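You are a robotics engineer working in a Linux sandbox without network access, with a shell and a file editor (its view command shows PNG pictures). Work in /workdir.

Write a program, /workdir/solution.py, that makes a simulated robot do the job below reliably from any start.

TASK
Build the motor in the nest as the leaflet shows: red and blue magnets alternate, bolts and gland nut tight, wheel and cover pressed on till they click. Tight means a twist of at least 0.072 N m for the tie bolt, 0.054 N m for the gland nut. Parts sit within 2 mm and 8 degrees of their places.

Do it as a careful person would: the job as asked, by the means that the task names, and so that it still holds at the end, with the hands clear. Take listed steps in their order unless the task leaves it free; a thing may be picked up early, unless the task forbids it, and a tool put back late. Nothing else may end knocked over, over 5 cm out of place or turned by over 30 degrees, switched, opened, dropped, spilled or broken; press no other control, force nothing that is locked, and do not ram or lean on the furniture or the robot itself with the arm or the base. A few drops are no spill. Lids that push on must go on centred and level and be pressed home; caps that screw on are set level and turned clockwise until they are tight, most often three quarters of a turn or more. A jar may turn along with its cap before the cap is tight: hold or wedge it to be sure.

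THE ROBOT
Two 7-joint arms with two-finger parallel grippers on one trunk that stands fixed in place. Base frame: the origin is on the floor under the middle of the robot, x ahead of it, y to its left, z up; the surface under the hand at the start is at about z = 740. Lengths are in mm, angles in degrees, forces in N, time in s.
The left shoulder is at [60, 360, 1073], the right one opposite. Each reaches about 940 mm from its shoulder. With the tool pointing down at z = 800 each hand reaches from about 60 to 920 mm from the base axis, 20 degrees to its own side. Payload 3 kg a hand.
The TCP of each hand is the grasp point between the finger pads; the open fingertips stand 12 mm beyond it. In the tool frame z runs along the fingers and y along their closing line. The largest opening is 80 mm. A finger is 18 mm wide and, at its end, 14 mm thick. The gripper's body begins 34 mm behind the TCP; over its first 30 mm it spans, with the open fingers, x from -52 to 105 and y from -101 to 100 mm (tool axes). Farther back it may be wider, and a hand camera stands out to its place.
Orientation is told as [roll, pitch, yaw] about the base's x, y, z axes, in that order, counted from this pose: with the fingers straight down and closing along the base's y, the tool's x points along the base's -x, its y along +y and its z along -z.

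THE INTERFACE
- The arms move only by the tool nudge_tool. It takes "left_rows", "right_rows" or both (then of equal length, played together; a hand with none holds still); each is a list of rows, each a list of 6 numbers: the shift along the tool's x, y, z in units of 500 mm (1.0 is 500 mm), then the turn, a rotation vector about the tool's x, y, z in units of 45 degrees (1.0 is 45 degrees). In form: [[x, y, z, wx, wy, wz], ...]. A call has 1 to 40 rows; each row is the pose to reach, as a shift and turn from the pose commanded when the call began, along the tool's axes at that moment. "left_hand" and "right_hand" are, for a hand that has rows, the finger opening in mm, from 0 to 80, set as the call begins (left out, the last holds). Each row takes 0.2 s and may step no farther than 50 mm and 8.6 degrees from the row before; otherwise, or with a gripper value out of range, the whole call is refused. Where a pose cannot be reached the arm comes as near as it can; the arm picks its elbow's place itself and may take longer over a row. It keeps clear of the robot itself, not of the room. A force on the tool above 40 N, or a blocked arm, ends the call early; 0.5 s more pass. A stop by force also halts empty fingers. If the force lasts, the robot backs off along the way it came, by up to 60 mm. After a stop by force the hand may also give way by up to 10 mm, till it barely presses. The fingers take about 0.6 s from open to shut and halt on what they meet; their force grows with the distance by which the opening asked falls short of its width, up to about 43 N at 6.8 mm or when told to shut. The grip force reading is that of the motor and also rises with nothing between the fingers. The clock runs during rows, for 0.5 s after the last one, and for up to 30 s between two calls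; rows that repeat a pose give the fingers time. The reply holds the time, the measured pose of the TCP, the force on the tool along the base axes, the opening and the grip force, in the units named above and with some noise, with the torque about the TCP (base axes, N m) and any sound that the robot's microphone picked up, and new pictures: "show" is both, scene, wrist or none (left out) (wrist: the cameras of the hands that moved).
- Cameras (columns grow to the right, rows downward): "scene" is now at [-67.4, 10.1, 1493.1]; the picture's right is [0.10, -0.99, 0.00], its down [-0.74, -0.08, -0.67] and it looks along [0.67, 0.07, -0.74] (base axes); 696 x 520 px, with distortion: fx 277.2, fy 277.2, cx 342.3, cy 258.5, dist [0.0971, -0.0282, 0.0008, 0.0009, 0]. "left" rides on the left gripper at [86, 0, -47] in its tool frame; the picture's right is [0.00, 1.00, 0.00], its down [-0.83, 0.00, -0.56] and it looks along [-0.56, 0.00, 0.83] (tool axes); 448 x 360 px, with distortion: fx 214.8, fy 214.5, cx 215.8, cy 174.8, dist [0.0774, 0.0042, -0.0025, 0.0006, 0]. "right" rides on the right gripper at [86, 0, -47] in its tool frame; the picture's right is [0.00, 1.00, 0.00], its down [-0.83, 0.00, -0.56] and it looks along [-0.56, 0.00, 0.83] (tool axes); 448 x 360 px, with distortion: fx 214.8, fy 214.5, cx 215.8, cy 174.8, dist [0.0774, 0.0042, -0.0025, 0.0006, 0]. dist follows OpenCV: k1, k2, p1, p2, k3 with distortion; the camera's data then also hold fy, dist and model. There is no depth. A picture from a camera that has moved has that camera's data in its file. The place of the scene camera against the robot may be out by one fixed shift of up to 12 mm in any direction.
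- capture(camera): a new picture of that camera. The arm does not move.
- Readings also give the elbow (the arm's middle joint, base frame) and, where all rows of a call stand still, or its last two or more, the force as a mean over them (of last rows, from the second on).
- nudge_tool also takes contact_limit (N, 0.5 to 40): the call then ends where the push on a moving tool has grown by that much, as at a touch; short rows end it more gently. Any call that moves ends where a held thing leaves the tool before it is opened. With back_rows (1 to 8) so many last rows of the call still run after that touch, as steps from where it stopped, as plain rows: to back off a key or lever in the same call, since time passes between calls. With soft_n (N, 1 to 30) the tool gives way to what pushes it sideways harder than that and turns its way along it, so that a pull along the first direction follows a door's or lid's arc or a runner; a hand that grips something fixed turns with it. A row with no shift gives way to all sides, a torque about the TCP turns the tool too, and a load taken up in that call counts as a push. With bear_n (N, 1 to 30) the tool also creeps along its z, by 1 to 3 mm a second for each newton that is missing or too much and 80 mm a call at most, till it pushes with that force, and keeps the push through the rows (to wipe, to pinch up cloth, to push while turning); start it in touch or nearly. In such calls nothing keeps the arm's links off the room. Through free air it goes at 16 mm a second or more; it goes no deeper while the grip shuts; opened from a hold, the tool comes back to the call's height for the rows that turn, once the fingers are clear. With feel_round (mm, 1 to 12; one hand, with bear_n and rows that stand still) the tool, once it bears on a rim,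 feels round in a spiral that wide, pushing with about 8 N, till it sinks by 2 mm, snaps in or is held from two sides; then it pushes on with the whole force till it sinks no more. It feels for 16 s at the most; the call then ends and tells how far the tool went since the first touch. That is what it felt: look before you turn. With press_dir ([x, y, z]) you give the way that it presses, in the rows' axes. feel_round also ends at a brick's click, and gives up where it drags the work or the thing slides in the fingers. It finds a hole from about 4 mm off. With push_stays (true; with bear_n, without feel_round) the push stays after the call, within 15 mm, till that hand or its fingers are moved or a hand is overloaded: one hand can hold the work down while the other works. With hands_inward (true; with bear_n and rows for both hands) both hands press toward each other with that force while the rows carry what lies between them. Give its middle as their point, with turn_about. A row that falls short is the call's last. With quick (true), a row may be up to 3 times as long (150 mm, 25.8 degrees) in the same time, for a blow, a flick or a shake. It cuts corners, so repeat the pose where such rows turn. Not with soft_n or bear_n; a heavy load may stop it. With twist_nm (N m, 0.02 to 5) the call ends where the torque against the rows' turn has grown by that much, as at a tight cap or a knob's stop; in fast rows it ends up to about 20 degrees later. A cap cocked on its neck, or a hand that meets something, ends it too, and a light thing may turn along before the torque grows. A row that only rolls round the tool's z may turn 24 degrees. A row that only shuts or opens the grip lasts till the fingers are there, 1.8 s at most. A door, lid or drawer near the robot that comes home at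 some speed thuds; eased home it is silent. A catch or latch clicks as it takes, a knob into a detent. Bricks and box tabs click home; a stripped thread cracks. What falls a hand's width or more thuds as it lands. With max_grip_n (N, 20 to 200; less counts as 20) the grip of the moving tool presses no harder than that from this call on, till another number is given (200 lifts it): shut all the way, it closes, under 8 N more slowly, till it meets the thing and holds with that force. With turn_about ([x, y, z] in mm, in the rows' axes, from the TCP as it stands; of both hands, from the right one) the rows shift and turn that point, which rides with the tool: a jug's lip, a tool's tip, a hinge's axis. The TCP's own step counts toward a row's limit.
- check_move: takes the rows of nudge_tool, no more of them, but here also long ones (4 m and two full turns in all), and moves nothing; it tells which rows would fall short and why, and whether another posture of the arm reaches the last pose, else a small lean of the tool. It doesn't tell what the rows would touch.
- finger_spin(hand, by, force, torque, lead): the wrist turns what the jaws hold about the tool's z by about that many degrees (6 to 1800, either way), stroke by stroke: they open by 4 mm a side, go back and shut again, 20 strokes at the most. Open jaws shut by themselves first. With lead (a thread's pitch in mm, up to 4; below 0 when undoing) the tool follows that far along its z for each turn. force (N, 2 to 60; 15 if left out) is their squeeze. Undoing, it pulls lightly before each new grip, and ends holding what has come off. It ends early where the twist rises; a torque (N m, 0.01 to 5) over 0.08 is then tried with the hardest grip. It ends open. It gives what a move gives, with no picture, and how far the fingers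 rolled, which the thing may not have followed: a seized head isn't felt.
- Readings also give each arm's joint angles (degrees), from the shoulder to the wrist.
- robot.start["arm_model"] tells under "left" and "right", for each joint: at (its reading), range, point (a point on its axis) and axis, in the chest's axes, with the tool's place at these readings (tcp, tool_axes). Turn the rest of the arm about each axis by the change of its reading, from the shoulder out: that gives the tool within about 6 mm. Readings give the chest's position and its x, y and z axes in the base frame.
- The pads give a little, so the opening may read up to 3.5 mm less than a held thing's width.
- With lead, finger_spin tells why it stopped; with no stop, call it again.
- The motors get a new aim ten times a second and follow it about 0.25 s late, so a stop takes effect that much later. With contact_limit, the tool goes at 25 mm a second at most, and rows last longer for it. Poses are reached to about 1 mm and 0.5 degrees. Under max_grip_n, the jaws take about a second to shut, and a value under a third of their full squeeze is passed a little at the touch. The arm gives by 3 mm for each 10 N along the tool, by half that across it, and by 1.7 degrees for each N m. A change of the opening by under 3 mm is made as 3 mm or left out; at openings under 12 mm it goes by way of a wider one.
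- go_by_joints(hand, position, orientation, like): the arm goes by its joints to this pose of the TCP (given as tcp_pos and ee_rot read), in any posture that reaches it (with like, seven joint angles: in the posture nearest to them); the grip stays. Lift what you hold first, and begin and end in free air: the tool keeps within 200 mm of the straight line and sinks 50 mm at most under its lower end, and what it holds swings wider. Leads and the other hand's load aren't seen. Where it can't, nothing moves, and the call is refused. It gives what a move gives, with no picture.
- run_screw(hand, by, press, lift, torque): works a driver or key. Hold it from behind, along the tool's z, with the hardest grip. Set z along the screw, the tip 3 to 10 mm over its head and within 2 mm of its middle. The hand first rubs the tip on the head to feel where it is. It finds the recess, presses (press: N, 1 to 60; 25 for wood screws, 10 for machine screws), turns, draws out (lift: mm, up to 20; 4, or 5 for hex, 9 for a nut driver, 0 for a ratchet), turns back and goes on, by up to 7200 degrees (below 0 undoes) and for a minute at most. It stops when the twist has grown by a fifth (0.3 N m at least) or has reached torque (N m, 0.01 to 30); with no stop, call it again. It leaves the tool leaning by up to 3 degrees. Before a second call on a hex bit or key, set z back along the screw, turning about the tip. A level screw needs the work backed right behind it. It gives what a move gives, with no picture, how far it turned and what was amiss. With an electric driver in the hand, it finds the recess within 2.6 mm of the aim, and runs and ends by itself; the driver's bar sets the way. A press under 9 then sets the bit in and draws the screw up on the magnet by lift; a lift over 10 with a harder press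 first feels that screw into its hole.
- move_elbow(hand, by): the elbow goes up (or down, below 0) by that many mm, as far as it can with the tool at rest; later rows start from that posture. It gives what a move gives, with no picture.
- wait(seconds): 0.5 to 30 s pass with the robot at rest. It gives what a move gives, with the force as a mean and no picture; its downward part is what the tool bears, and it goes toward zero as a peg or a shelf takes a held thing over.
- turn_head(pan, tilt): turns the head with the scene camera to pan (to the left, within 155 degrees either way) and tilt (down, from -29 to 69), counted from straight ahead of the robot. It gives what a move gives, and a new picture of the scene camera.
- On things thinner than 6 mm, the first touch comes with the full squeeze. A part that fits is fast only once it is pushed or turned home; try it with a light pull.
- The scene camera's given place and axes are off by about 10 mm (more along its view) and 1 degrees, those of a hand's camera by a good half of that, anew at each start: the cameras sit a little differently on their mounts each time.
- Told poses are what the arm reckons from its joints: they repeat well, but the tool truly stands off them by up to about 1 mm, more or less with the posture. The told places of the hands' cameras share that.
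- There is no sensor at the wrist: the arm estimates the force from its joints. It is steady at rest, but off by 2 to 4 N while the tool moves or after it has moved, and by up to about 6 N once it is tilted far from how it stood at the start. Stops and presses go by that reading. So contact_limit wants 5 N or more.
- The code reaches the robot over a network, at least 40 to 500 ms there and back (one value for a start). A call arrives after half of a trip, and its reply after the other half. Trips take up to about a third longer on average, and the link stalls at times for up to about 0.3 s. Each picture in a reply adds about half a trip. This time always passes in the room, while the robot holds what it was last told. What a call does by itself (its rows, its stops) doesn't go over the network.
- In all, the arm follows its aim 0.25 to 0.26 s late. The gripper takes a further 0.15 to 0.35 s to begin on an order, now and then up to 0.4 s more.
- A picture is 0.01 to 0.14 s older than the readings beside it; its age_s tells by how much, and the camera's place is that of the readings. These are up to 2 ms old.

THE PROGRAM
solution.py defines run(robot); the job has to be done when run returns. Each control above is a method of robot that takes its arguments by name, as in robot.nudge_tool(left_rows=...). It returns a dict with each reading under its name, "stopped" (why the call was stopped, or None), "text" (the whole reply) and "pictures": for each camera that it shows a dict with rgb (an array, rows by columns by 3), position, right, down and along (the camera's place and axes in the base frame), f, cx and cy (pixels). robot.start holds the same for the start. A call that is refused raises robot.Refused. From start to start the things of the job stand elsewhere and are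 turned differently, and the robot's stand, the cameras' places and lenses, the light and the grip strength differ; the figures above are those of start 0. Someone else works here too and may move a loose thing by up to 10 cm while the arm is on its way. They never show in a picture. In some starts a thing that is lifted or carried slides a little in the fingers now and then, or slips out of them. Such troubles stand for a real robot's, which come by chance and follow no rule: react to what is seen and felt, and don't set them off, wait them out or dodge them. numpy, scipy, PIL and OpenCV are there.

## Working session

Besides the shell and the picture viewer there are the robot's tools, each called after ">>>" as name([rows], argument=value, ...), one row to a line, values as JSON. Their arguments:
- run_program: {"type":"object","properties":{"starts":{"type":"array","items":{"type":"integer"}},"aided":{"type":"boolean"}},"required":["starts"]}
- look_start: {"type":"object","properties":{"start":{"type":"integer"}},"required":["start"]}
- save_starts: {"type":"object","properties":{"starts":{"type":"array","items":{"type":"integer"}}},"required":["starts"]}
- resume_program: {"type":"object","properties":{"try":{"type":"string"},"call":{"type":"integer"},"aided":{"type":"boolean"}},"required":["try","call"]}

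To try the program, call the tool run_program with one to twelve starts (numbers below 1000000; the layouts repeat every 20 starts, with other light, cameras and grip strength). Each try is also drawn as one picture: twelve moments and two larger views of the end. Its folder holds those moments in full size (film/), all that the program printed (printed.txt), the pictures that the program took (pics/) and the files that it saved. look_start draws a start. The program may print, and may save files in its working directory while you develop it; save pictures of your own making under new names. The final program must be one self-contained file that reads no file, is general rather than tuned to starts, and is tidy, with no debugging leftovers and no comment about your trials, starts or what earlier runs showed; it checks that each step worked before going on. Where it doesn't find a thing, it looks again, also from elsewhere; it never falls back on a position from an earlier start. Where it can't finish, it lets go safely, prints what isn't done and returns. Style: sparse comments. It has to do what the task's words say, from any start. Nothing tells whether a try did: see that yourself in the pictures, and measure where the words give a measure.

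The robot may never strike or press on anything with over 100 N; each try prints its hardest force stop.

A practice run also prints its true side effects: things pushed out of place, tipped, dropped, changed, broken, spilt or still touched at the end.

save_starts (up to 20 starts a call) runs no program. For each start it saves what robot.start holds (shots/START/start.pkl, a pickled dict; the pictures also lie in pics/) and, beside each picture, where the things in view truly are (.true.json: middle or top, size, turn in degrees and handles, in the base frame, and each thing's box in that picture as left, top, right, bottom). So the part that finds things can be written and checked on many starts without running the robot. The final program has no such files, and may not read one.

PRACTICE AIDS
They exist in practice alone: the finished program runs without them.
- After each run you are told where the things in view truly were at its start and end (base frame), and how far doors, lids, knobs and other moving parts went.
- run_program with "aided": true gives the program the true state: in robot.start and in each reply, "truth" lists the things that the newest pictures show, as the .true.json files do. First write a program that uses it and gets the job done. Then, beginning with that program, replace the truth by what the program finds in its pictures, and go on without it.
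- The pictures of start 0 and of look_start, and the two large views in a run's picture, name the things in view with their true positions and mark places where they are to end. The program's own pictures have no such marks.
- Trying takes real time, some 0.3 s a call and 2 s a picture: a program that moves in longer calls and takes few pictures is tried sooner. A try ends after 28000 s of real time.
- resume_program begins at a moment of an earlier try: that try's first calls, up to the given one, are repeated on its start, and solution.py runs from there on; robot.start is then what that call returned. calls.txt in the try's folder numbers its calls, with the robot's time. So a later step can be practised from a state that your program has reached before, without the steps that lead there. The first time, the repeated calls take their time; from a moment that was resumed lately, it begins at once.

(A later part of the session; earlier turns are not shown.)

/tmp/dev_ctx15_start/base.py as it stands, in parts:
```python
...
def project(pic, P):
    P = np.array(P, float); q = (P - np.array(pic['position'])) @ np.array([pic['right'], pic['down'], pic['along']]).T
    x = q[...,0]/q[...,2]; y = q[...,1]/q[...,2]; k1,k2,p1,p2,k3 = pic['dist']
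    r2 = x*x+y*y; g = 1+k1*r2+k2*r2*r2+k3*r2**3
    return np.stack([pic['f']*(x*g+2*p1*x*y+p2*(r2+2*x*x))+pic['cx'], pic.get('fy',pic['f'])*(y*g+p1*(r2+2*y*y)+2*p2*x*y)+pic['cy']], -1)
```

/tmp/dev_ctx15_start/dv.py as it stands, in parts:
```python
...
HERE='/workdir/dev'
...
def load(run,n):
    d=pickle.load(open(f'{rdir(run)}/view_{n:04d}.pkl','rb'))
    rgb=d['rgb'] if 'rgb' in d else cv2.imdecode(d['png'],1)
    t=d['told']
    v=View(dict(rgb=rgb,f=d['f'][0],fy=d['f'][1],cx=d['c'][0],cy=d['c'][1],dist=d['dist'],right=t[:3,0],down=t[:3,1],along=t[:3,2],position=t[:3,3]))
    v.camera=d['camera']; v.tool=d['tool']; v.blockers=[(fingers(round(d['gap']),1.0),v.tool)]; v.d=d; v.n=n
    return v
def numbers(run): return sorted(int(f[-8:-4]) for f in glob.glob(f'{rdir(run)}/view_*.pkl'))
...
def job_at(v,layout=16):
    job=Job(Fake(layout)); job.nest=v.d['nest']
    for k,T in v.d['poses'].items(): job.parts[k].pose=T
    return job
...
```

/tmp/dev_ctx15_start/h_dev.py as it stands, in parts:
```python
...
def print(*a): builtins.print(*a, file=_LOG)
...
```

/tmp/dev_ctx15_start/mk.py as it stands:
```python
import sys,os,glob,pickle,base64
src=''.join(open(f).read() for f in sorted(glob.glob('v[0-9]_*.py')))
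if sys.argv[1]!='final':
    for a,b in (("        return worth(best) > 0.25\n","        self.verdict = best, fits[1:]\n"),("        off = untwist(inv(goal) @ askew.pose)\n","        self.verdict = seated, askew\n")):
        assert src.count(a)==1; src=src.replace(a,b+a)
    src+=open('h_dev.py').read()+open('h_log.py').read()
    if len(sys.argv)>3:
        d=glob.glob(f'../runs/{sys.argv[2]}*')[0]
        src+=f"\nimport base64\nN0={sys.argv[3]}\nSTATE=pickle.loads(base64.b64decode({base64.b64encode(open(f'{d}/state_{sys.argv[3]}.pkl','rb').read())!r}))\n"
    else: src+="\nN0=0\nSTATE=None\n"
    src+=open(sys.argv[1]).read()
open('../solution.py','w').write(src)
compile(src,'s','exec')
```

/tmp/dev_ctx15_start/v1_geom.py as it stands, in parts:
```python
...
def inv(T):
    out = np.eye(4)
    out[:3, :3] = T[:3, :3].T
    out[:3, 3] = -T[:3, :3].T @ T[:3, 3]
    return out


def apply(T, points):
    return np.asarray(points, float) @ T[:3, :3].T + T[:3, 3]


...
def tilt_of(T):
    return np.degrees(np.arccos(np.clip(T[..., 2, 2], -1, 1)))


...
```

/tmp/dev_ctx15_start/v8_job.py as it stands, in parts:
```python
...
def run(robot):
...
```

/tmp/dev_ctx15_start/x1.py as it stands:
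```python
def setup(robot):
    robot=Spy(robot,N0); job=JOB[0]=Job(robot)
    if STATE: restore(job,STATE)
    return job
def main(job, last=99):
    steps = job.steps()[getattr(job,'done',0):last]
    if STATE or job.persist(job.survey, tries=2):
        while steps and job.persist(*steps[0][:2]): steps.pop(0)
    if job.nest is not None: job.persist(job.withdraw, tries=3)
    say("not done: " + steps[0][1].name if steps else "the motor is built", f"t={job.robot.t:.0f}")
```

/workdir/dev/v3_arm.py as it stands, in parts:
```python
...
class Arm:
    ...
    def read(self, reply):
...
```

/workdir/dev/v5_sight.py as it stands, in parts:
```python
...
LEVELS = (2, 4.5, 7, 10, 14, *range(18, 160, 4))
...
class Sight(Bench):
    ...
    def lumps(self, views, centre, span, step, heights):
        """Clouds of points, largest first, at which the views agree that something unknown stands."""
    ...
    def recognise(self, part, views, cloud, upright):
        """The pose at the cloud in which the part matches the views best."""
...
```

```bash
cd /workdir/dev; cat dv.py | head -70; cat > /tmp/w1.py <<'E'
exec(open('/workdir/dev/dv.py').read())
LEAF=pickle.load(open(HERE+'/leaflets.pkl','rb'))
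for f in sorted(glob.glob('/tmp/cases/*.pkl')):
    if '336' not in f or '657' not in f: continue
    c=pickle.load(open(f,'rb')); run,n=c['run'],c['n']; vs=[load(run,k) for k in [x for x in numbers(run) if x>=n][:3]]
    job=job_at(vs[0],0); job.leaflet=job.nest@LEAF[int(run.split('start')[1])%20]; p=job.parts[c['name']]; p.pose=None; m=apply(job.nest,c['true'])
    clouds=job.lumps(vs,m,90,2.5,LEVELS); cloud=max(clouds,key=lambda near: np.exp(-np.linalg.norm(near-m,axis=1)/15).sum())
    fit=job.recognise(p,vs,cloud,False); print(c['true'],fit.score,tilt_of(fit.pose),apply(inv(job.nest)@fit.pose,p.shape.middle))
    pickle.dump(fit.pose,open('/tmp/w1.pkl','wb'))
    ims=[]
    for v in vs:
        im=v.image.copy() if v.image.dtype==np.uint8 else np.clip(v.image,0,255).astype(np.uint8)
        u=v.project(m[None])[0].astype(int); x0,y0=max(0,u[0]-50),max(0,u[1]-50)
        c2=cv2.resize(im[y0:y0+100,x0:x0+100],(400,400),interpolation=cv2.INTER_CUBIC)
        for q in (v.project(apply(fit.pose,p.shape.points))-(x0,y0)+0.5)*4: cv2.circle(c2,tuple(int(a) for a in q),1,(255,0,0),-1)
        ims.append(c2)
    cv2.imwrite('/tmp/a.png',np.hstack(ims)[...,::-1])
E
OMP_NUM_THREADS=1 python3 /tmp/w1.py
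```

```text
import pickle,os,glob,time
from PIL import Image, ImageDraw
HERE='/workdir/dev'
for f in sorted(f for f in os.listdir(HERE) if f[0]=='v' and f[1].isdigit() and f.endswith('.py')):
    exec(compile(open(os.path.join(HERE,f)).read(),f,'exec'))
np.set_printoptions(precision=2,suppress=True,linewidth=170)
def fmt(T): return f"({T[0,3]:.1f},{T[1,3]:.1f},{T[2,3]:.1f} y{yaw_of(T if T[2,2]>-.5 else T@DOWN):.1f} t{tilt_of(T):.1f})"
def rdir(run): return glob.glob(f'/workdir/runs/{run}*')[0]
def load(run,n):
    d=pickle.load(open(f'{rdir(run)}/view_{n:04d}.pkl','rb'))
    rgb=d['rgb'] if 'rgb' in d else cv2.imdecode(d['png'],1)
    t=d['told']
    v=View(dict(rgb=rgb,f=d['f'][0],fy=d['f'][1],cx=d['c'][0],cy=d['c'][1],dist=d['dist'],right=t[:3,0],down=t[:3,1],along=t[:3,2],position=t[:3,3]))
    v.camera=d['camera']; v.tool=d['tool']; v.blockers=[(fingers(round(d['gap']),1.0),v.tool)]; v.d=d; v.n=n
    return v
def numbers(run): return sorted(int(f[-8:-4]) for f in glob.glob(f'{rdir(run)}/view_*.pkl'))
class Fake:
    Refused=Exception
    def __init__(s,n=16): s.start=pickle.load(open(f'/workdir/shots/{n}/start.pkl','rb'))
def job_at(v,layout=16):
    job=Job(Fake(layout)); job.nest=v.d['nest']
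    for k,T in v.d['poses'].items(): job.parts[k].pose=T
    return job
def overlay(view,items,others=(),scale=4,half=None,lab='',gain=1.2,size=None,dots=True):
    pts=[visible_edges(view,sh,inv(view.camera)@T,others)[3] for sh,T in items]
    uv=np.vstack(pts+[view.project(apply(items[0][1],items[0][0].middle)[None])]); c=(uv.min(0)+uv.max(0))/2
    if half is None: half=int((uv.max(0)-uv.min(0)).max()/2+10)
    if size: scale=size/(2*half)
    u0,v0=np.round(c-half).astype(int)
    im=Image.fromarray(np.clip(view.image*gain,0,255).astype('uint8')).crop((u0,v0,u0+2*half,v0+2*half)).resize((int(2*half*scale),)*2,Image.BICUBIC)
    d=ImageDraw.Draw(im)
    for p,col in zip(pts if dots else [],[(255,0,255),(0,255,255),(255,255,0),(255,0,0)]*3):
        for u,v in (p-(u0,v0)+.5)*scale: d.rectangle([u-.5,v-.5,u+.5,v+.5],fill=col)
    im=im.rotate(180); ImageDraw.Draw(im).text((3,3),lab,fill=(255,255,0)); return im
def whole(v,lab='',gain=1.1,scale=1):
    im=Image.fromarray(np.clip(v.image*gain,0,255).astype('uint8')).rotate(180); im=im.resize((int(im.size[0]*scale),int(im.size[1]*scale))); ImageDraw.Draw(im).text((3,3),lab or str(getattr(v,'n','')),fill=(255,255,0)); return im
def grid(ims,cols,out='/tmp/a.png'):
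    w=max(i.size[0] for i in ims);h=max(i.size[1] for i in ims); W=Image.new('RGB',(w*min(cols,len(ims)),h*((len(ims)+cols-1)//cols)))
    for i,m in enumerate(ims): W.paste(m,((i%cols)*w,i//cols*h))
    W.save(out)
def dims(views,shape,T,others=(),window=2):
    A={}
    for v in views:
        Q=inv(v.camera)@T; P,N,ids,uv,n=visible_edges(v,shape,Q,others)
        r,w=nearest_edges(v,uv,n,window)
        a=((v.pixels(apply(Q,P+.01*N))-uv)*n).sum(1)/.01; b=((v.pixels(apply(Q,P+[0,0,.01]))-uv)*n).sum(1)/.01
        for i in set(ids):
            k=ids==i; A.setdefault(i,[]).append(np.c_[a[k],b[k],r[k],w[k],np.hypot(P[k,0],P[k,1]),P[k,2]])
    for i in sorted(A):
        M=np.vstack(A[i]); s=np.zeros(2)
        for _ in range(8):
            w=M[:,3]/(1+((M[:,2]-M[:,:2]@s)/.6)**2)**2; s=np.linalg.solve(M[:,:2].T@(M[:,:2]*w[:,None])+np.eye(2)*.5,M[:,:2].T@(w*M[:,2]))
        print(f'   curve {i} r~{M[:,4].mean():.1f} z~{M[:,5].mean():.1f} n={len(M)} dr={s[0]:+.2f} dz={s[1]:+.2f} w={M[:,3].mean():.2f} fit={w.mean():.2f}')
LOOSE=('flange','stator','shield','rotor','wheel','cover','gland nut')
LAY=pickle.load(open(HERE+'/layouts.pkl','rb')); NESTS=pickle.load(open(HERE+'/nests.pkl','rb'))
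def true_pose(layout,name):
    x,y,z,a=LAY[layout][name.split()[-1]]; return pose(x,y,z,a+(90 if name=='stator' else 0))
def survey_runs(): return [os.path.basename(d) for d in sorted(glob.glob('/workdir/runs/02[45]_*'))]
def survey_data(run):
    L=open(rdir(run)+'/log.txt').read().splitlines()
    close=[(np.array([float(x) for x in l[l.index('[')+1:l.index(']')].split()]),[int(x) for x in l[l.index(']')+1:].split()]) for l in L if l.startswith('close')]
    ns=numbers(run); return ns[8:14]+ns[22:28],close
def layout_job(lay):
    job=Job(Fake(lay)); job.nest=pose(*NESTS[lay]); job.leaflet=job.nest@pickle.load(open(HERE+'/leaflets.pkl','rb'))[lay]
    for k,p in job.parts.items(): p.pose=job.nest@p.home if p.home is not None else true_pose(lay,k)
    for i,s in zip((1,2,3,4),(1,3,0,2)): job.parts[f'magnet {i}'].seat=pose(*SLOTS[s],59,90*(s+1))
    return job
def state_job(run,n):
    d=pickle.load(open(f'{rdir(run)}/state_{n}.pkl','rb')); job=Job(Fake(int(run.split('start')[1])%20))
    for k, v in d['parts'].items(): job.parts[k].__dict__.update(v)
[ -47. -234.   21.] 0.48872290419284614 23.898815169902054 [ -47.92 -234.2    23.42]
```

View /tmp/a.png

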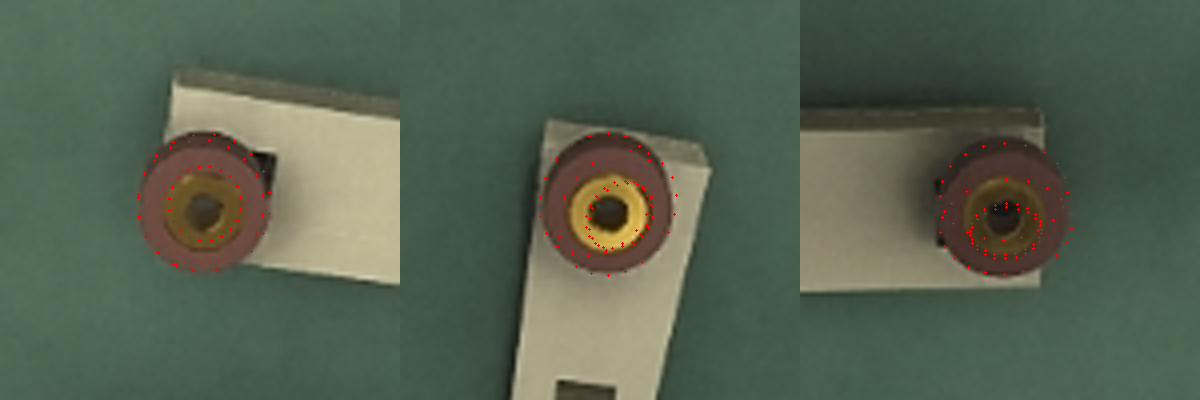

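```bash
cd /workdir/dev; cp -r /workdir/dev /tmp/dev_ctx16_start; cat x1.py x7.py > x.py; python3 mk.py x.py; python3 -c "import ast;ast.parse(open('/workdir/solution.py').read())"
```

```text
(no output)
```

>>> run_program(starts=[412,413,414,415,416,417,418,419,420,421], aided=true)

```text
start 412: the program ran to its end; ended at 2346 s after 663 calls; force stops 1, the hardest at 40 N; side effects: none; picture: runs/044_start412/film.png
truly, at the start (base frame, mm): front flange middle [606.0, 318.0, 747.0], turned -53.0 degrees; wound stator middle [489.0, 80.0, 766.0], turned 163.0 degrees; rear shield middle [494.0, 512.0, 752.0], turned 138.0 degrees; slotted rotor middle [522.0, 272.0, 797.0], turned 104.0 degrees; sealed bearing middle [700.0, 311.0, 761.0], turned -90.0 degrees; sealed bearing middle [700.0, 369.0, 761.0], turned -90.0 degrees; balance ring middle [700.0, 427.0, 761.0], turned -90.0 degrees; preload washer middle [700.0, 485.0, 758.0], turned -90.0 degrees; red magnet middle [570.0, -16.0, 759.0], turned -90.0 degrees; blue magnet middle [570.0, -88.0, 759.0], turned -90.0 degrees; red magnet middle [570.0, -52.0, 759.0], turned -90.0 degrees; blue magnet middle [570.0, -124.0, 759.0], turned -90.0 degrees; hall board middle [585.0, -210.0, 761.0], turned -90.0 degrees; tie bolt middle [725.0, 9.0, 779.0], turned -90.0 degrees; tie bolt middle [725.0, -27.0, 779.0], turned -90.0 degrees; tie bolt middle [725.0, -63.0, 779.0], turned -90.0 degrees
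truly, at the end (base frame, mm): front flange middle [620.0, 100.0, 784.0], turned -1.0 degrees; wound stator middle [618.0, 100.0, 814.0], turned -91.0 degrees; rear shield middle [621.0, 100.0, 849.0], turned 89.0 degrees; tie bolt middle [644.0, 123.0, 819.0], turned 101.0 degrees; tie bolt middle [597.0, 124.0, 819.0], turned 107.0 degrees; tie bolt middle [596.0, 77.0, 819.0], turned 146.0 degrees; tie bolt middle [643.0, 76.0, 819.0], turned 127.0 degrees; encoder cover middle [621.0, 100.0, 866.0], turned 117.0 degrees; gland nut middle [621.0, 100.0, 885.0], turned 163.0 degrees; cross screwdriver middle [720.0, -294.0, 841.0], turned -90.0 degrees; electric cross screwdriver middle [718.0, -208.0, 899.0], turned -91.0 degrees
truly, parts that move: way bar (green end pushed in: it drives in; red: o slides from -5 (shut) to 5 (open) mm: 5 at the start, 5 to 5 on the way, 5 at the end; electric cross screwdriver shaft turns from 0 (shut) to 360 (open) degrees: 0 at the start, 0 to 0.1 on the way, 0.1 at the end
drops: front bearing, magnet 2, magnet 4, balance ring, shield, bolt 1, hall board, gland nut | flips: 
end [] t=2346

start 413: the program ran to its end; ended at 2272 s after 639 calls; force stops 0; side effects: none; picture: runs/044_start413/film.png
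truly, at the start (base frame, mm): front flange middle [522.0, 256.0, 747.0], turned 145.0 degrees; wound stator middle [797.0, 451.0, 766.0], turned -37.0 degrees; rear shield middle [581.0, 368.0, 752.0], turned -123.0 degrees; slotted rotor middle [477.0, 159.0, 797.0], turned -33.0 degrees; sealed bearing middle [700.0, 311.0, 761.0], turned -90.0 degrees; sealed bearing middle [700.0, 369.0, 761.0], turned -90.0 degrees; balance ring middle [700.0, 427.0, 761.0], turned -90.0 degrees; preload washer middle [700.0, 485.0, 758.0], turned -90.0 degrees; red magnet middle [570.0, -16.0, 759.0], turned -90.0 degrees; blue magnet middle [570.0, -88.0, 759.0], turned -90.0 degrees; red magnet middle [570.0, -52.0, 759.0], turned -90.0 degrees; blue magnet middle [570.0, -124.0, 759.0], turned -90.0 degrees; hall board middle [585.0, -210.0, 761.0], turned -90.0 degrees; tie bolt middle [725.0, 9.0, 779.0], turned -90.0 degrees; tie bolt middle [725.0, -27.0, 779.0], turned -90.0 degrees; tie bolt middle [725.0, -63.0, 779.0], turned -90.0 degrees
truly, at the end (base frame, mm): front flange middle [620.0, 100.0, 784.0], turned 180.0 degrees; wound stator middle [617.0, 99.0, 814.0], turned -90.0 degrees; rear shield middle [620.0, 99.0, 849.0], turned 180.0 degrees; tie bolt middle [643.0, 123.0, 819.0], turned 37.0 degrees; tie bolt middle [596.0, 123.0, 819.0], turned 101.0 degrees; tie bolt middle [596.0, 76.0, 819.0], turned 133.0 degrees; tie bolt middle [643.0, 76.0, 819.0], turned 118.0 degrees; encoder cover middle [620.0, 99.0, 866.0], turned -128.0 degrees; gland nut middle [620.0, 99.0, 885.0], turned 45.0 degrees; cross screwdriver middle [720.0, -294.0, 841.0], turned -90.0 degrees; electric cross screwdriver middle [717.0, -207.0, 899.0], turned -90.0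 degrees
truly, parts that move: way bar (green end pushed in: it drives in; red: o slides from -5 (shut) to 5 (open) mm: 5 at the start, 5 to 5 on the way, 5 at the end; electric cross screwdriver shaft turns from 0 (shut) to 360 (open) degrees: 0 at the start, -6490.7 to 0 on the way, -6490.7 at the end
drops: magnet 2, magnet 3, wheel | flips: 
end [] t=2272

start 414: the program ran to its end; ended at 1759 s after 487 calls; force stops 0; side effects: none; picture: runs/044_start414/film.png
truly, at the start (base frame, mm): front flange middle [508.0, 1.0, 747.0], turned -64.0 degrees; wound stator middle [778.0, 342.0, 766.0], turned 19.0 degrees; rear shield middle [410.0, -9.0, 752.0], turned 140.0 degrees; slotted rotor middle [432.0, 333.0, 797.0], turned 156.0 degrees; sealed bearing middle [700.0, 211.0, 761.0], turned -90.0 degrees; sealed bearing middle [700.0, 269.0, 761.0], turned -90.0 degrees; balance ring middle [700.0, 327.0, 761.0], turned -88.0 degrees; preload washer middle [700.0, 385.0, 758.0], turned -90.0 degrees; red magnet middle [570.0, -116.0, 759.0], turned -90.0 degrees; blue magnet middle [570.0, -188.0, 759.0], turned -90.0 degrees; red magnet middle [570.0, -152.0, 759.0], turned -90.0 degrees; blue magnet middle [570.0, -224.0, 759.0], turned -90.0 degrees; hall board middle [585.0, -310.0, 761.0], turned -90.0 degrees; tie bolt middle [725.0, -91.0, 779.0], turned -90.0 degrees; tie bolt middle [725.0, -127.0, 779.0], turned -90.0 degrees; tie bolt middle [725.0, -163.0, 779.0], turned -90.0 degrees
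truly, at the end (base frame, mm): front flange middle [620.0, -1.0, 784.0], turned -90.0 degrees; wound stator middle [617.0, 0.0, 814.0], turned -90.0 degrees; rear shield middle [620.0, -1.0, 849.0], turned 90.0 degrees; tie bolt middle [644.0, 23.0, 819.0], turned 47.0 degrees; tie bolt middle [597.0, 23.0, 819.0], turned 114.0 degrees; tie bolt middle [597.0, -24.0, 819.0], turned -128.0 degrees; tie bolt middle [644.0, -24.0, 819.0], turned 132.0 degrees; encoder wheel middle [620.0, -1.0, 864.0], turned 46.0 degrees; encoder cover middle [620.0, -1.0, 866.0], turned 123.0 degrees; gland nut middle [620.0, -1.0, 885.0], turned 61.0 degrees; electric cross screwdriver middle [720.0, -307.0, 899.0], turned -90.0 degrees; cross screwdriver middle [720.0, -394.0, 841.0], turned -90.0 degrees; way bar (green end pushed in: it drives in; red: o middle [715.0, -307.0, 849.0], slid to 5.0 (shut -5.0, open 5.0)
truly, parts that move: way bar (green end pushed in: it drives in; red: o slides from -5 (shut) to 5 (open) mm: 5 at the start, 5 to 5 on the way, 5 at the end; electric cross screwdriver shaft turns from 0 (shut) to 360 (open) degrees: 0 at the start, 0 to 0 on the way, 0 at the end
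drops: rotor, washer, bolt 3, gland nut | flips: 
end [] t=1759

start 415: the program ran to its end; ended at 543 s after 117 calls; force stops 0; side effects: none; picture: runs/044_start415/film.png
truly, at the start (base frame, mm): front flange middle [640.0, -159.0, 747.0], turned 136.0 degrees; wound stator middle [775.0, 341.0, 766.0], turned 104.0 degrees; rear shield middle [627.0, 240.0, 752.0], turned -179.0 degrees; slotted rotor middle [623.0, 463.0, 797.0], turned -156.0 degrees; sealed bearing middle [700.0, 211.0, 761.0], turned -90.0 degrees; sealed bearing middle [700.0, 269.0, 761.0], turned -90.0 degrees; balance ring middle [700.0, 327.0, 761.0], turned -90.0 degrees; preload washer middle [700.0, 385.0, 758.0], turned -90.0 degrees; red magnet middle [570.0, -116.0, 759.0], turned -90.0 degrees; blue magnet middle [570.0, -188.0, 759.0], turned -90.0 degrees; red magnet middle [570.0, -152.0, 759.0], turned -90.0 degrees; blue magnet middle [570.0, -224.0, 759.0], turned -90.0 degrees; hall board middle [585.0, -310.0, 761.0], turned -90.0 degrees; tie bolt middle [725.0, -91.0, 779.0], turned -90.0 degrees; tie bolt middle [725.0, -127.0, 779.0], turned -90.0 degrees; tie bolt middle [725.0, -163.0, 779.0], turned -90.0 degrees
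truly, at the end (base frame, mm): front flange middle [639.0, -161.0, 747.0], turned 137.0 degrees; wound stator middle [775.0, 341.0, 766.0], turned 104.0 degrees; rear shield middle [627.0, 240.0, 752.0], turned -179.0 degrees; slotted rotor middle [623.0, 463.0, 797.0], turned -156.0 degrees; sealed bearing middle [700.0, 211.0, 761.0], turned -90.0 degrees; sealed bearing middle [700.0, 269.0, 761.0], turned -90.0 degrees; balance ring middle [700.0, 327.0, 761.0], turned -90.0 degrees; preload washer middle [700.0, 385.0, 758.0], turned -90.0 degrees; red magnet middle [570.0, -116.0, 759.0], turned -90.0 degrees; blue magnet middle [570.0, -188.0, 759.0], turned -90.0 degrees; red magnet middle [570.0, -152.0, 759.0], turned -90.0 degrees; blue magnet middle [570.0, -224.0, 759.0], turned -90.0 degrees; hall board middle [585.0, -310.0, 761.0], turned -90.0 degrees; tie bolt middle [725.0, -199.0, 779.0], turned -90.0 degrees; encoder wheel middle [378.0, -287.0, 745.0], turned 149.0 degrees; encoder cover middle [806.0, -199.0, 756.0], turned -78.0 degrees
drops: magnet 3, washer, driver, gland nut | flips: 
FAILED flange t=518
end ['flange'] t=543

start 416: the program ran to its end; ended at 2020 s after 533 calls; force stops 0; side effects: none; picture: runs/044_start416/film.png
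truly, at the start (base frame, mm): front flange middle [412.0, 68.0, 747.0], turned -48.0 degrees; wound stator middle [429.0, -134.0, 766.0], turned 120.0 degrees; rear shield middle [508.0, 291.0, 752.0], turned -47.0 degrees; slotted rotor middle [725.0, 112.0, 797.0], turned 91.0 degrees; sealed bearing middle [650.0, 161.0, 761.0], turned -90.0 degrees; sealed bearing middle [650.0, 219.0, 761.0], turned -90.0 degrees; balance ring middle [650.0, 277.0, 761.0], turned -90.0 degrees; preload washer middle [650.0, 335.0, 758.0], turned -90.0 degrees; red magnet middle [520.0, -166.0, 759.0], turned -90.0 degrees; blue magnet middle [520.0, -238.0, 759.0], turned -90.0 degrees; red magnet middle [520.0, -202.0, 759.0], turned -90.0 degrees; blue magnet middle [520.0, -274.0, 759.0], turned -90.0 degrees; hall board middle [535.0, -360.0, 761.0], turned -90.0 degrees; tie bolt middle [675.0, -141.0, 779.0], turned -90.0 degrees; tie bolt middle [675.0, -177.0, 779.0], turned -90.0 degrees; tie bolt middle [675.0, -213.0, 779.0], turned -90.0 degrees
truly, at the end (base frame, mm): front flange middle [570.0, -50.0, 784.0], turned 0.0 degrees; wound stator middle [568.0, -50.0, 814.0], turned -90.0 degrees; rear shield middle [570.0, -50.0, 849.0], turned -90.0 degrees; slotted rotor middle [570.0, -50.0, 809.0], turned 92.0 degrees; preload washer middle [570.0, -50.0, 846.0], turned -121.0 degrees; hall board middle [570.0, -49.0, 858.0], turned -90.0 degrees; tie bolt middle [594.0, -27.0, 819.0], turned 41.0 degrees; tie bolt middle [547.0, -26.0, 819.0], turned 104.0 degrees; tie bolt middle [546.0, -73.0, 819.0], turned 134.0 degrees; tie bolt middle [593.0, -74.0, 819.0], turned 146.0 degrees; encoder wheel middle [570.0, -50.0, 864.0], turned -175.0 degrees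; encoder cover middle [570.0, -50.0, 866.0], turned 132.0 degrees; gland nut middle [570.0, -50.0, 885.0], turned 68.0 degrees; electric cross screwdriver middle [671.0, -360.0, 899.0], turned -90.0 degrees; cross screwdriver middle [670.0, -444.0, 841.0], turned -90.0 degrees; way bar (green end pushed in: it drives in; red: o middle [666.0, -359.0, 849.0], slid to 5.0 (shut -5.0, open 5.0)
truly, parts that move: way bar (green end pushed in: it drives in; red: o slides from -5 (shut) to 5 (open) mm: 5 at the start, 5 to 5 on the way, 5 at the end; electric cross screwdriver shaft turns from 0 (shut) to 360 (open) degrees: 0 at the start, 0 to 0 on the way, 0 at the end
drops: magnet 2, balance ring, bolt 1 | flips: 
end [] t=2020

start 417: the program ran to its end; ended at 2107 s after 546 calls; force stops 0; side effects: none; picture: runs/044_start417/film.png
truly, at the start (base frame, mm): front flange middle [599.0, 475.0, 747.0], turned 33.0 degrees; wound stator middle [578.0, 301.0, 766.0], turned -71.0 degrees; rear shield middle [519.0, 179.0, 752.0], turned 71.0 degrees; slotted rotor middle [765.0, 254.0, 797.0], turned -22.0 degrees; sealed bearing middle [700.0, 361.0, 761.0], turned -90.0 degrees; sealed bearing middle [700.0, 419.0, 761.0], turned -90.0 degrees; balance ring middle [700.0, 477.0, 761.0], turned -90.0 degrees; preload washer middle [700.0, 535.0, 758.0], turned -90.0 degrees; red magnet middle [570.0, 34.0, 759.0], turned -90.0 degrees; blue magnet middle [570.0, -38.0, 759.0], turned -90.0 degrees; red magnet middle [570.0, -2.0, 759.0], turned -90.0 degrees; blue magnet middle [570.0, -74.0, 759.0], turned -90.0 degrees; hall board middle [585.0, -160.0, 761.0], turned -90.0 degrees; tie bolt middle [725.0, 59.0, 779.0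], turned -90.0 degrees; tie bolt middle [725.0, 23.0, 779.0], turned -90.0 degrees; tie bolt middle [725.0, -13.0, 779.0], turned -90.0 degrees
truly, at the end (base frame, mm): front flange middle [620.0, 150.0, 784.0], turned 0.0 degrees; wound stator middle [617.0, 150.0, 814.0], turned -90.0 degrees; rear shield middle [620.0, 150.0, 849.0], turned 90.0 degrees; tie bolt middle [644.0, 173.0, 819.0], turned 73.0 degrees; tie bolt middle [597.0, 173.0, 819.0], turned 106.0 degrees; tie bolt middle [596.0, 126.0, 819.0], turned -156.0 degrees; tie bolt middle [643.0, 126.0, 819.0], turned 151.0 degrees; encoder cover middle [620.0, 150.0, 866.0], turned -48.0 degrees; gland nut middle [620.0, 150.0, 885.0], turned 48.0 degrees; cross screwdriver middle [720.0, -244.0, 841.0], turned -90.0 degrees
truly, parts that move: way bar (green end pushed in: it drives in; red: o slides from -5 (shut) to 5 (open) mm: 5 at the start, 5 to 5 on the way, 5 at the end; electric cross screwdriver shaft turns from 0 (shut) to 360 (open) degrees: -6367.4 at the start, -6367.4 to -6367.4 on the way, -6367.4 at the end
drops: rotor, magnet 1, washer, shield, hall board, wheel, gland nut | flips: 
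end [] t=2107

start 418: the program ran to its end; ended at 2113 s after 616 calls; force stops 0; side effects: none; picture: runs/044_start418/film.png
truly, at the start (base frame, mm): front flange middle [567.0, 583.0, 747.0], turned -62.0 degrees; wound stator middle [472.0, 69.0, 766.0], turned 175.0 degrees; rear shield middle [748.0, 504.0, 752.0], turned -163.0 degrees; slotted rotor middle [666.0, 193.0, 801.0], turned 47.0 degrees; sealed bearing middle [650.0, 311.0, 761.0], turned -90.0 degrees; sealed bearing middle [650.0, 369.0, 761.0], turned -90.0 degrees; balance ring middle [650.0, 427.0, 761.0], turned -90.0 degrees; preload washer middle [650.0, 485.0, 758.0], turned -90.0 degrees; red magnet middle [520.0, -16.0, 759.0], turned -90.0 degrees; blue magnet middle [520.0, -88.0, 759.0], turned -90.0 degrees; red magnet middle [520.0, -52.0, 759.0], turned -90.0 degrees; blue magnet middle [520.0, -124.0, 759.0], turned -90.0 degrees; hall board middle [535.0, -210.0, 761.0], turned -90.0 degrees; tie bolt middle [675.0, 9.0, 779.0], turned -90.0 degrees; tie bolt middle [675.0, -27.0, 779.0], turned -90.0 degrees; tie bolt middle [675.0, -63.0, 779.0], turned -90.0 degrees
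truly, at the end (base frame, mm): front flange middle [570.0, 100.0, 784.0], turned -90.0 degrees; wound stator middle [568.0, 99.0, 814.0], turned -90.0 degrees; rear shield middle [570.0, 99.0, 849.0], turned 180.0 degrees; tie bolt middle [593.0, 123.0, 819.0], turned -130.0 degrees; tie bolt middle [546.0, 123.0, 819.0], turned 111.0 degrees; tie bolt middle [546.0, 76.0, 819.0], turned 119.0 degrees; tie bolt middle [593.0, 76.0, 819.0], turned 67.0 degrees; encoder wheel middle [570.0, 99.0, 864.0], turned 62.0 degrees; encoder cover middle [570.0, 99.0, 866.0], turned -176.0 degrees; gland nut middle [570.0, 99.0, 885.0], turned 140.0 degrees; cross screwdriver middle [670.0, -294.0, 841.0], turned -90.0 degrees; electric cross screwdriver middle [669.0, -207.0, 899.0], turned -90.0 degrees; way bar (green end pushed in: it drives in; red: o middle [664.0, -207.0, 848.0], slid to 5.0 (shut -5.0, open 5.0)
truly, parts that move: way bar (green end pushed in: it drives in; red: o slides from -5 (shut) to 5 (open) mm: 5 at the start, 5 to 5 on the way, 5 at the end; electric cross screwdriver shaft turns from 0 (shut) to 360 (open) degrees: 0 at the start, -6451.5 to 0 on the way, -6451.5 at the end
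drops: magnet 4, balance ring, bolt 3, bolt 4, wheel, cover | flips: 
end [] t=2113

start 419: the program ran to its end; ended at 1224 s after 354 calls; force stops 0; side effects: none; picture: runs/044_start419/film.png
truly, at the start (base frame, mm): front flange middle [848.0, 358.0, 747.0], turned 18.0 degrees; wound stator middle [444.0, -18.0, 766.0], turned 124.0 degrees; rear shield middle [767.0, 179.0, 752.0], turned -5.0 degrees; slotted rotor middle [726.0, 14.0, 797.0], turned 109.0 degrees; sealed bearing middle [700.0, 211.0, 761.0], turned -90.0 degrees; sealed bearing middle [700.0, 269.0, 761.0], turned -90.0 degrees; balance ring middle [700.0, 327.0, 761.0], turned -90.0 degrees; preload washer middle [700.0, 385.0, 758.0], turned -90.0 degrees; red magnet middle [570.0, -116.0, 759.0], turned -90.0 degrees; blue magnet middle [570.0, -188.0, 759.0], turned -90.0 degrees; red magnet middle [570.0, -152.0, 759.0], turned -90.0 degrees; blue magnet middle [570.0, -224.0, 759.0], turned -90.0 degrees; hall board middle [585.0, -310.0, 761.0], turned -90.0 degrees; tie bolt middle [725.0, -91.0, 779.0], turned -90.0 degrees; tie bolt middle [725.0, -127.0, 779.0], turned -90.0 degrees; tie bolt middle [725.0, -163.0, 779.0], turned -90.0 degrees
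truly, at the end (base frame, mm): front flange middle [620.0, 0.0, 784.0], turned 0.0 degrees; wound stator middle [617.0, 0.0, 814.0], turned -90.0 degrees; rear shield middle [620.0, -1.0, 849.0], turned 0.0 degrees; tie bolt middle [643.0, 23.0, 819.0], turned 67.0 degrees; tie bolt middle [597.0, 23.0, 819.0], turned 93.0 degrees; tie bolt middle [596.0, -24.0, 819.0], turned 135.0 degrees; tie bolt middle [643.0, -24.0, 819.0], turned 133.0 degrees; encoder wheel middle [619.0, -1.0, 864.0], turned -48.0 degrees; encoder cover middle [620.0, -1.0, 866.0], turned 97.0 degrees; gland nut middle [620.0, -1.0, 885.0], turned 24.0 degrees; electric cross screwdriver middle [722.0, -306.0, 899.0], turned -90.0 degrees; cross screwdriver middle [720.0, -394.0, 841.0], turned -90.0 degrees; way bar (green end pushed in: it drives in; red: o middle [716.0, -307.0, 849.0], slid to 5.0 (shut -5.0, open 5.0)
truly, parts that move: way bar (green end pushed in: it drives in; red: o slides from -5 (shut) to 5 (open) mm: 5 at the start, 5 to 5 on the way, 5 at the end; electric cross screwdriver shaft turns from 0 (shut) to 360 (open) degrees: -6654.4 at the start, -6654.4 to -6654.4 on the way, -6654.4 at the end
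drops:  | flips: 
end [] t=1224

start 420: the program ran to its end; ended at 2565 s after 688 calls; force stops 1, the hardest at 40 N; side effects: none; picture: runs/044_start420/film.png
truly, at the start (base frame, mm): front flange middle [596.0, 248.0, 747.0], turned -81.0 degrees; wound stator middle [731.0, 636.0, 766.0], turned -71.0 degrees; rear shield middle [785.0, 540.0, 752.0], turned 77.0 degrees; slotted rotor middle [476.0, 78.0, 797.0], turned -7.0 degrees; sealed bearing middle [700.0, 361.0, 761.0], turned -90.0 degrees; sealed bearing middle [700.0, 419.0, 761.0], turned -90.0 degrees; balance ring middle [700.0, 477.0, 761.0], turned -90.0 degrees; preload washer middle [700.0, 535.0, 758.0], turned -90.0 degrees; red magnet middle [570.0, 34.0, 759.0], turned -90.0 degrees; blue magnet middle [570.0, -38.0, 759.0], turned -90.0 degrees; red magnet middle [570.0, -2.0, 759.0], turned -90.0 degrees; blue magnet middle [570.0, -74.0, 759.0], turned -90.0 degrees; hall board middle [585.0, -160.0, 761.0], turned -90.0 degrees; tie bolt middle [725.0, 59.0, 779.0], turned -90.0 degrees; tie bolt middle [725.0, 23.0, 779.0], turned -90.0 degrees; tie bolt middle [725.0, -13.0, 779.0], turned -90.0 degrees
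truly, at the end (base frame, mm): front flange middle [620.0, 150.0, 784.0], turned -91.0 degrees; wound stator middle [617.0, 149.0, 814.0], turned -91.0 degrees; rear shield middle [620.0, 150.0, 849.0], turned 88.0 degrees; tie bolt middle [727.0, 120.0, 743.0], turned 5.0 degrees; tie bolt middle [597.0, 174.0, 819.0], turned 110.0 degrees; tie bolt middle [596.0, 127.0, 819.0], turned 23.0 degrees; encoder cover middle [620.0, 150.0, 866.0], turned -163.0 degrees; gland nut middle [620.0, 150.0, 885.0], turned 2.0 degrees; cross screwdriver middle [720.0, -244.0, 841.0], turned -90.0 degrees
truly, parts that move: way bar (green end pushed in: it drives in; red: o slides from -5 (shut) to 5 (open) mm: 5 at the start, 5 to 5 on the way, 5 at the end; electric cross screwdriver shaft turns from 0 (shut) to 360 (open) degrees: -0 at the start, -4937.4 to -0 on the way, -4937.4 at the end
drops: balance ring, washer, bolt 1, hall board, gland nut | flips: 
FAILED bolt 1 t=1801
end ['bolt 1'] t=2565

start 421: the program ran to its end; ended at 3063 s after 857 calls; force stops 0; side effects: none; picture: runs/044_start421/film.png
truly, at the start (base frame, mm): front flange middle [503.0, -61.0, 747.0], turned -89.0 degrees; wound stator middle [666.0, 546.0, 766.0], turned 24.0 degrees; rear shield middle [635.0, 359.0, 752.0], turned 159.0 degrees; slotted rotor middle [659.0, 242.0, 797.0], turned -158.0 degrees; sealed bearing middle [750.0, 311.0, 761.0], turned -90.0 degrees; sealed bearing middle [750.0, 369.0, 761.0], turned -90.0 degrees; balance ring middle [750.0, 427.0, 761.0], turned -90.0 degrees; preload washer middle [750.0, 485.0, 758.0], turned -90.0 degrees; red magnet middle [620.0, -16.0, 759.0], turned -90.0 degrees; blue magnet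 middle [620.0, -88.0, 759.0], turned -90.0 degrees; red magnet middle [620.0, -52.0, 759.0], turned -90.0 degrees; blue magnet middle [620.0, -124.0, 759.0], turned -90.0 degrees; hall board middle [635.0, -210.0, 761.0], turned -90.0 degrees; tie bolt middle [775.0, 9.0, 779.0], turned -90.0 degrees; tie bolt middle [775.0, -27.0, 779.0], turned -90.0 degrees; tie bolt middle [775.0, -63.0, 779.0], turned -90.0 degrees
truly, at the end (base frame, mm): front flange middle [670.0, 100.0, 784.0], turned -91.0 degrees; wound stator middle [668.0, 100.0, 814.0], turned -91.0 degrees; rear shield middle [670.0, 99.0, 849.0], turned 179.0 degrees; tie bolt middle [694.0, 123.0, 819.0], turned 169.0 degrees; tie bolt middle [682.0, -239.0, 743.0], turned 151.0 degrees; tie bolt middle [646.0, 77.0, 819.0], turned 142.0 degrees; tie bolt middle [693.0, 76.0, 819.0], turned -118.0 degrees; encoder cover middle [670.0, 99.0, 866.0], turned 154.0 degrees; gland nut middle [670.0, 99.0, 885.0], turned 19.0 degrees
truly, parts that move: way bar (green end pushed in: it drives in; red: o slides from -5 (shut) to 5 (open) mm: 5 at the start, 5 to 5 on the way, 5 at the end; electric cross screwdriver shaft turns from 0 (shut) to 360 (open) degrees: 0 at the start, 0 to 0 on the way, -0 at the end
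drops: balance ring, washer, bolt 2, bolt 4, cover | flips: 
FAILED bolt 2 t=1836
end ['bolt 2'] t=3063
```

```bash
cd /workdir/runs; cut -c1-230 044_start415/log.txt | head -80; cat 044_start415/calls.txt | sed -n 40,120p | cut -c1-150
```

```text
== g  t=0
calibrated left [-1.35  0.72 -1.55  0.1  -0.47 -0.34] bias [0.23 0.03 0.12] (619.9,-0.5,740.0 y0.1 t0.0)
calibrated right [-1.65  7.82 -8.78  0.03  0.53  1.1 ] bias [ 0.88 -0.05  1.16] (619.9,-0.5,740.0 y0.1 t0.0)
   found flange (20.2,-158.6,0.3 y46.2 t0.2) [array([  20., -158.,    7.])]
   found rotor (3.7,463.2,0.3 y23.6 t0.3) [array([  3., 464.,  57.])]
   found stator (152.7,340.5,0.1 y-166.2 t0.1) [array([155., 342.,  26.])]
   found shield (7.7,240.2,0.2 y0.5 t0.2) [array([  7., 241.,  12.])]
   found wheel (-242.1,-286.6,0.0 y-0.1 t0.0) [array([-242., -286.,    5.])]
   found cover (185.5,-199.3,0.1 y-0.1 t0.1) [array([ 186., -198.,   16.])]
   found gland nut (163.2,-8.2,-0.1 y-0.1 t0.2) [array([163.,  -7.,   8.])]
## state 60 t=228 ok
== fit flange t=228
   STROKE flange (20.2,-158.6,0.3 y46.2 t0.2) (0, array([-0.31, -0.95,  0.  ])) 13 False
   confirm v63 True 0.84 [ 1.13  0.82 -0.01  0.25 -0.47 -0.03] (100.0,-306.7,5.0 y-0.0 t0.5) 
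   confirm v64 True 0.76 [-0.3  -0.58 -0.09 -0.12 -0.24  0.23] (100.2,-307.5,5.0 y0.2 t0.7) 
   confirm v64 True 0.73 [-0.07 -0.3  -0.13 -0.06  0.01  0.87] (100.0,-307.0,4.9 y0.8 t0.5) 
   gripped right (-0.7,0.0,198.9 y0.0 t179.9) lean 1 cost 2 gap 41.8 j [ 14.  27. -11. 100.   6.  52.  -0.]
DROPPED driver row 8 of 18 at (84.6,-228.5,94.9 y0.9 t0.1)
   STROKE flange (20.2,-158.6,0.3 y46.2 t0.2) (0, array([-0.31, -0.95,  0.  ])) 13 False
   [70 ] heard: thud
   confirm v73 True 0.56 [ 0.34 -0.22  0.4   0.05  0.1   0.95] (18.5,-160.8,0.7 y47.1 t0.1) TRUE[19, -160, 7] z0..14 y137 t0
   confirm v73 True 0.74 [-0.14  0.01  0.97 -0.1   0.16  0.  ] (185.3,-199.3,1.1 y-0.1 t0.1) 
   recognise v75 18642 0.62 (78.3,-311.4,92.4 y17.9 t108.7) 
   FOUND driver (78.3,-311.4,92.4 y17.9 t108.7) 
no hand can get at the driver
   confirm v83 True 0.57 [ 0.19 -0.04  0.21 -0.01  0.01  0.94] (18.4,-160.7,0.5 y47.1 t0.2) TRUE[19, -160, 7] z0..14 y137 t0
   confirm v83 True 0.71 [-0.17  0.16  0.94 -0.16 -0.1  -0.02] (185.4,-199.2,1.1 y-0.1 t0.2) 
   recognise v85 18328 0.25 (61.6,-9.1,33.3 y86.6 t90.3) 
   recognise v93 16595 0.6 (78.4,-311.5,92.0 y18.5 t108.5) 
   FOUND driver (78.4,-311.5,92.0 y18.5 t108.5) 
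no hand can get at the driver
   confirm v101 True 0.58 [ 0.23  0.   -0.18 -0.07  0.05  0.98] (18.4,-160.6,0.1 y47.2 t0.2) TRUE[19, -160, 7] z0..14 y137 t0
   confirm v101 True 0.72 [-0.1   0.25  0.8  -0.04 -0.08 -0.  ] (185.4,-199.1,0.9 y-0.1 t0.2) 
   recognise v103 18111 0.56 (78.6,-311.6,90.6 y-71.2 t108.2) 
   FOUND driver (78.6,-311.6,90.6 y-71.2 t108.2) 
no hand can get at the driver
   confirm v111 True 0.56 [ 0.37 -0.18  0.02  0.24  0.27  0.91] (18.5,-160.8,0.3 y47.1 t0.2) TRUE[19, -160, 7] z0..14 y137 t0
   confirm v111 True 0.73 [-0.25  0.1   1.16 -0.09  0.06 -0.01] (185.3,-199.2,1.3 y-0.1 t0.1) 
   recognise v113 18109 0.57 (78.7,-312.1,90.1 y-71.2 t108.0) 
   FOUND driver (78.7,-312.1,90.1 y-71.2 t108.0) 
no hand can get at the driver
## state 115 t=518 FAILED
== withdraw  t=518
## state 117 t=543 ok
40 127.5 s nudge_tool
41 130.8 s nudge_tool
42 135.2 s nudge_tool
43 139.5 s nudge_tool
44 142.8 s nudge_tool
45 150.4 s nudge_tool
46 154.8 s nudge_tool
47 161.7 s nudge_tool
48 166.7 s nudge_tool
49 173.3 s nudge_tool
50 177.7 s nudge_tool
51 184.2 s nudge_tool
52 188.6 s nudge_tool
53 193.5 s nudge_tool
54 197.2 s go_by_joints
55 201.1 s nudge_tool
56 205.4 s nudge_tool
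57 212.4 s nudge_tool
58 216.6 s nudge_tool
59 223.4 s nudge_tool
60 227.9 s nudge_tool
61 233.8 s nudge_tool
62 236.6 s go_by_joints
63 241.3 s nudge_tool
64 246.6 s nudge_tool
65 248.2 s nudge_tool
66 250.8 s nudge_tool
67 252.8 s nudge_tool
68 255.2 s nudge_tool
69 256.3 s nudge_tool
70 261.1 s nudge_tool
71 265.3 s nudge_tool
72 269.7 s nudge_tool
73 273.7 s nudge_tool
74 279.1 s nudge_tool
75 282.2 s nudge_tool
76 286.6 s nudge_tool
77 290.5 s nudge_tool
78 314.5 s nudge_tool
79 318.4 s nudge_tool
80 320.4 s nudge_tool
81 324.6 s nudge_tool
82 329.0 s nudge_tool
83 333.0 s nudge_tool
84 338.5 s nudge_tool
85 341.7 s nudge_tool
86 346.1 s nudge_tool
87 350.0 s nudge_tool
88 372.5 s nudge_tool
89 375.9 s nudge_tool
90 380.1 s nudge_tool
91 384.1 s nudge_tool
92 388.8 s nudge_tool
93 391.6 s nudge_tool
94 396.0 s nudge_tool
95 400.0 s nudge_tool
96 423.8 s nudge_tool
97 427.8 s nudge_tool
98 429.8 s nudge_tool
99 434.0 s nudge_tool
100 438.4 s nudge_tool
101 442.4 s nudge_tool
102 447.8 s nudge_tool
103 451.1 s nudge_tool
104 455.4 s nudge_tool
105 459.4 s nudge_tool
106 482.3 s nudge_tool
107 486.1 s nudge_tool
108 488.1 s nudge_tool
109 492.3 s nudge_tool
110 496.7 s nudge_tool
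111 500.6 s nudge_tool
112 506.0 s nudge_tool
113 509.3 s nudge_tool
114 513.6 s nudge_tool
115 517.6 s nudge_tool
116 538.2 s nudge_tool
117 542.9 s go_by_joints
```

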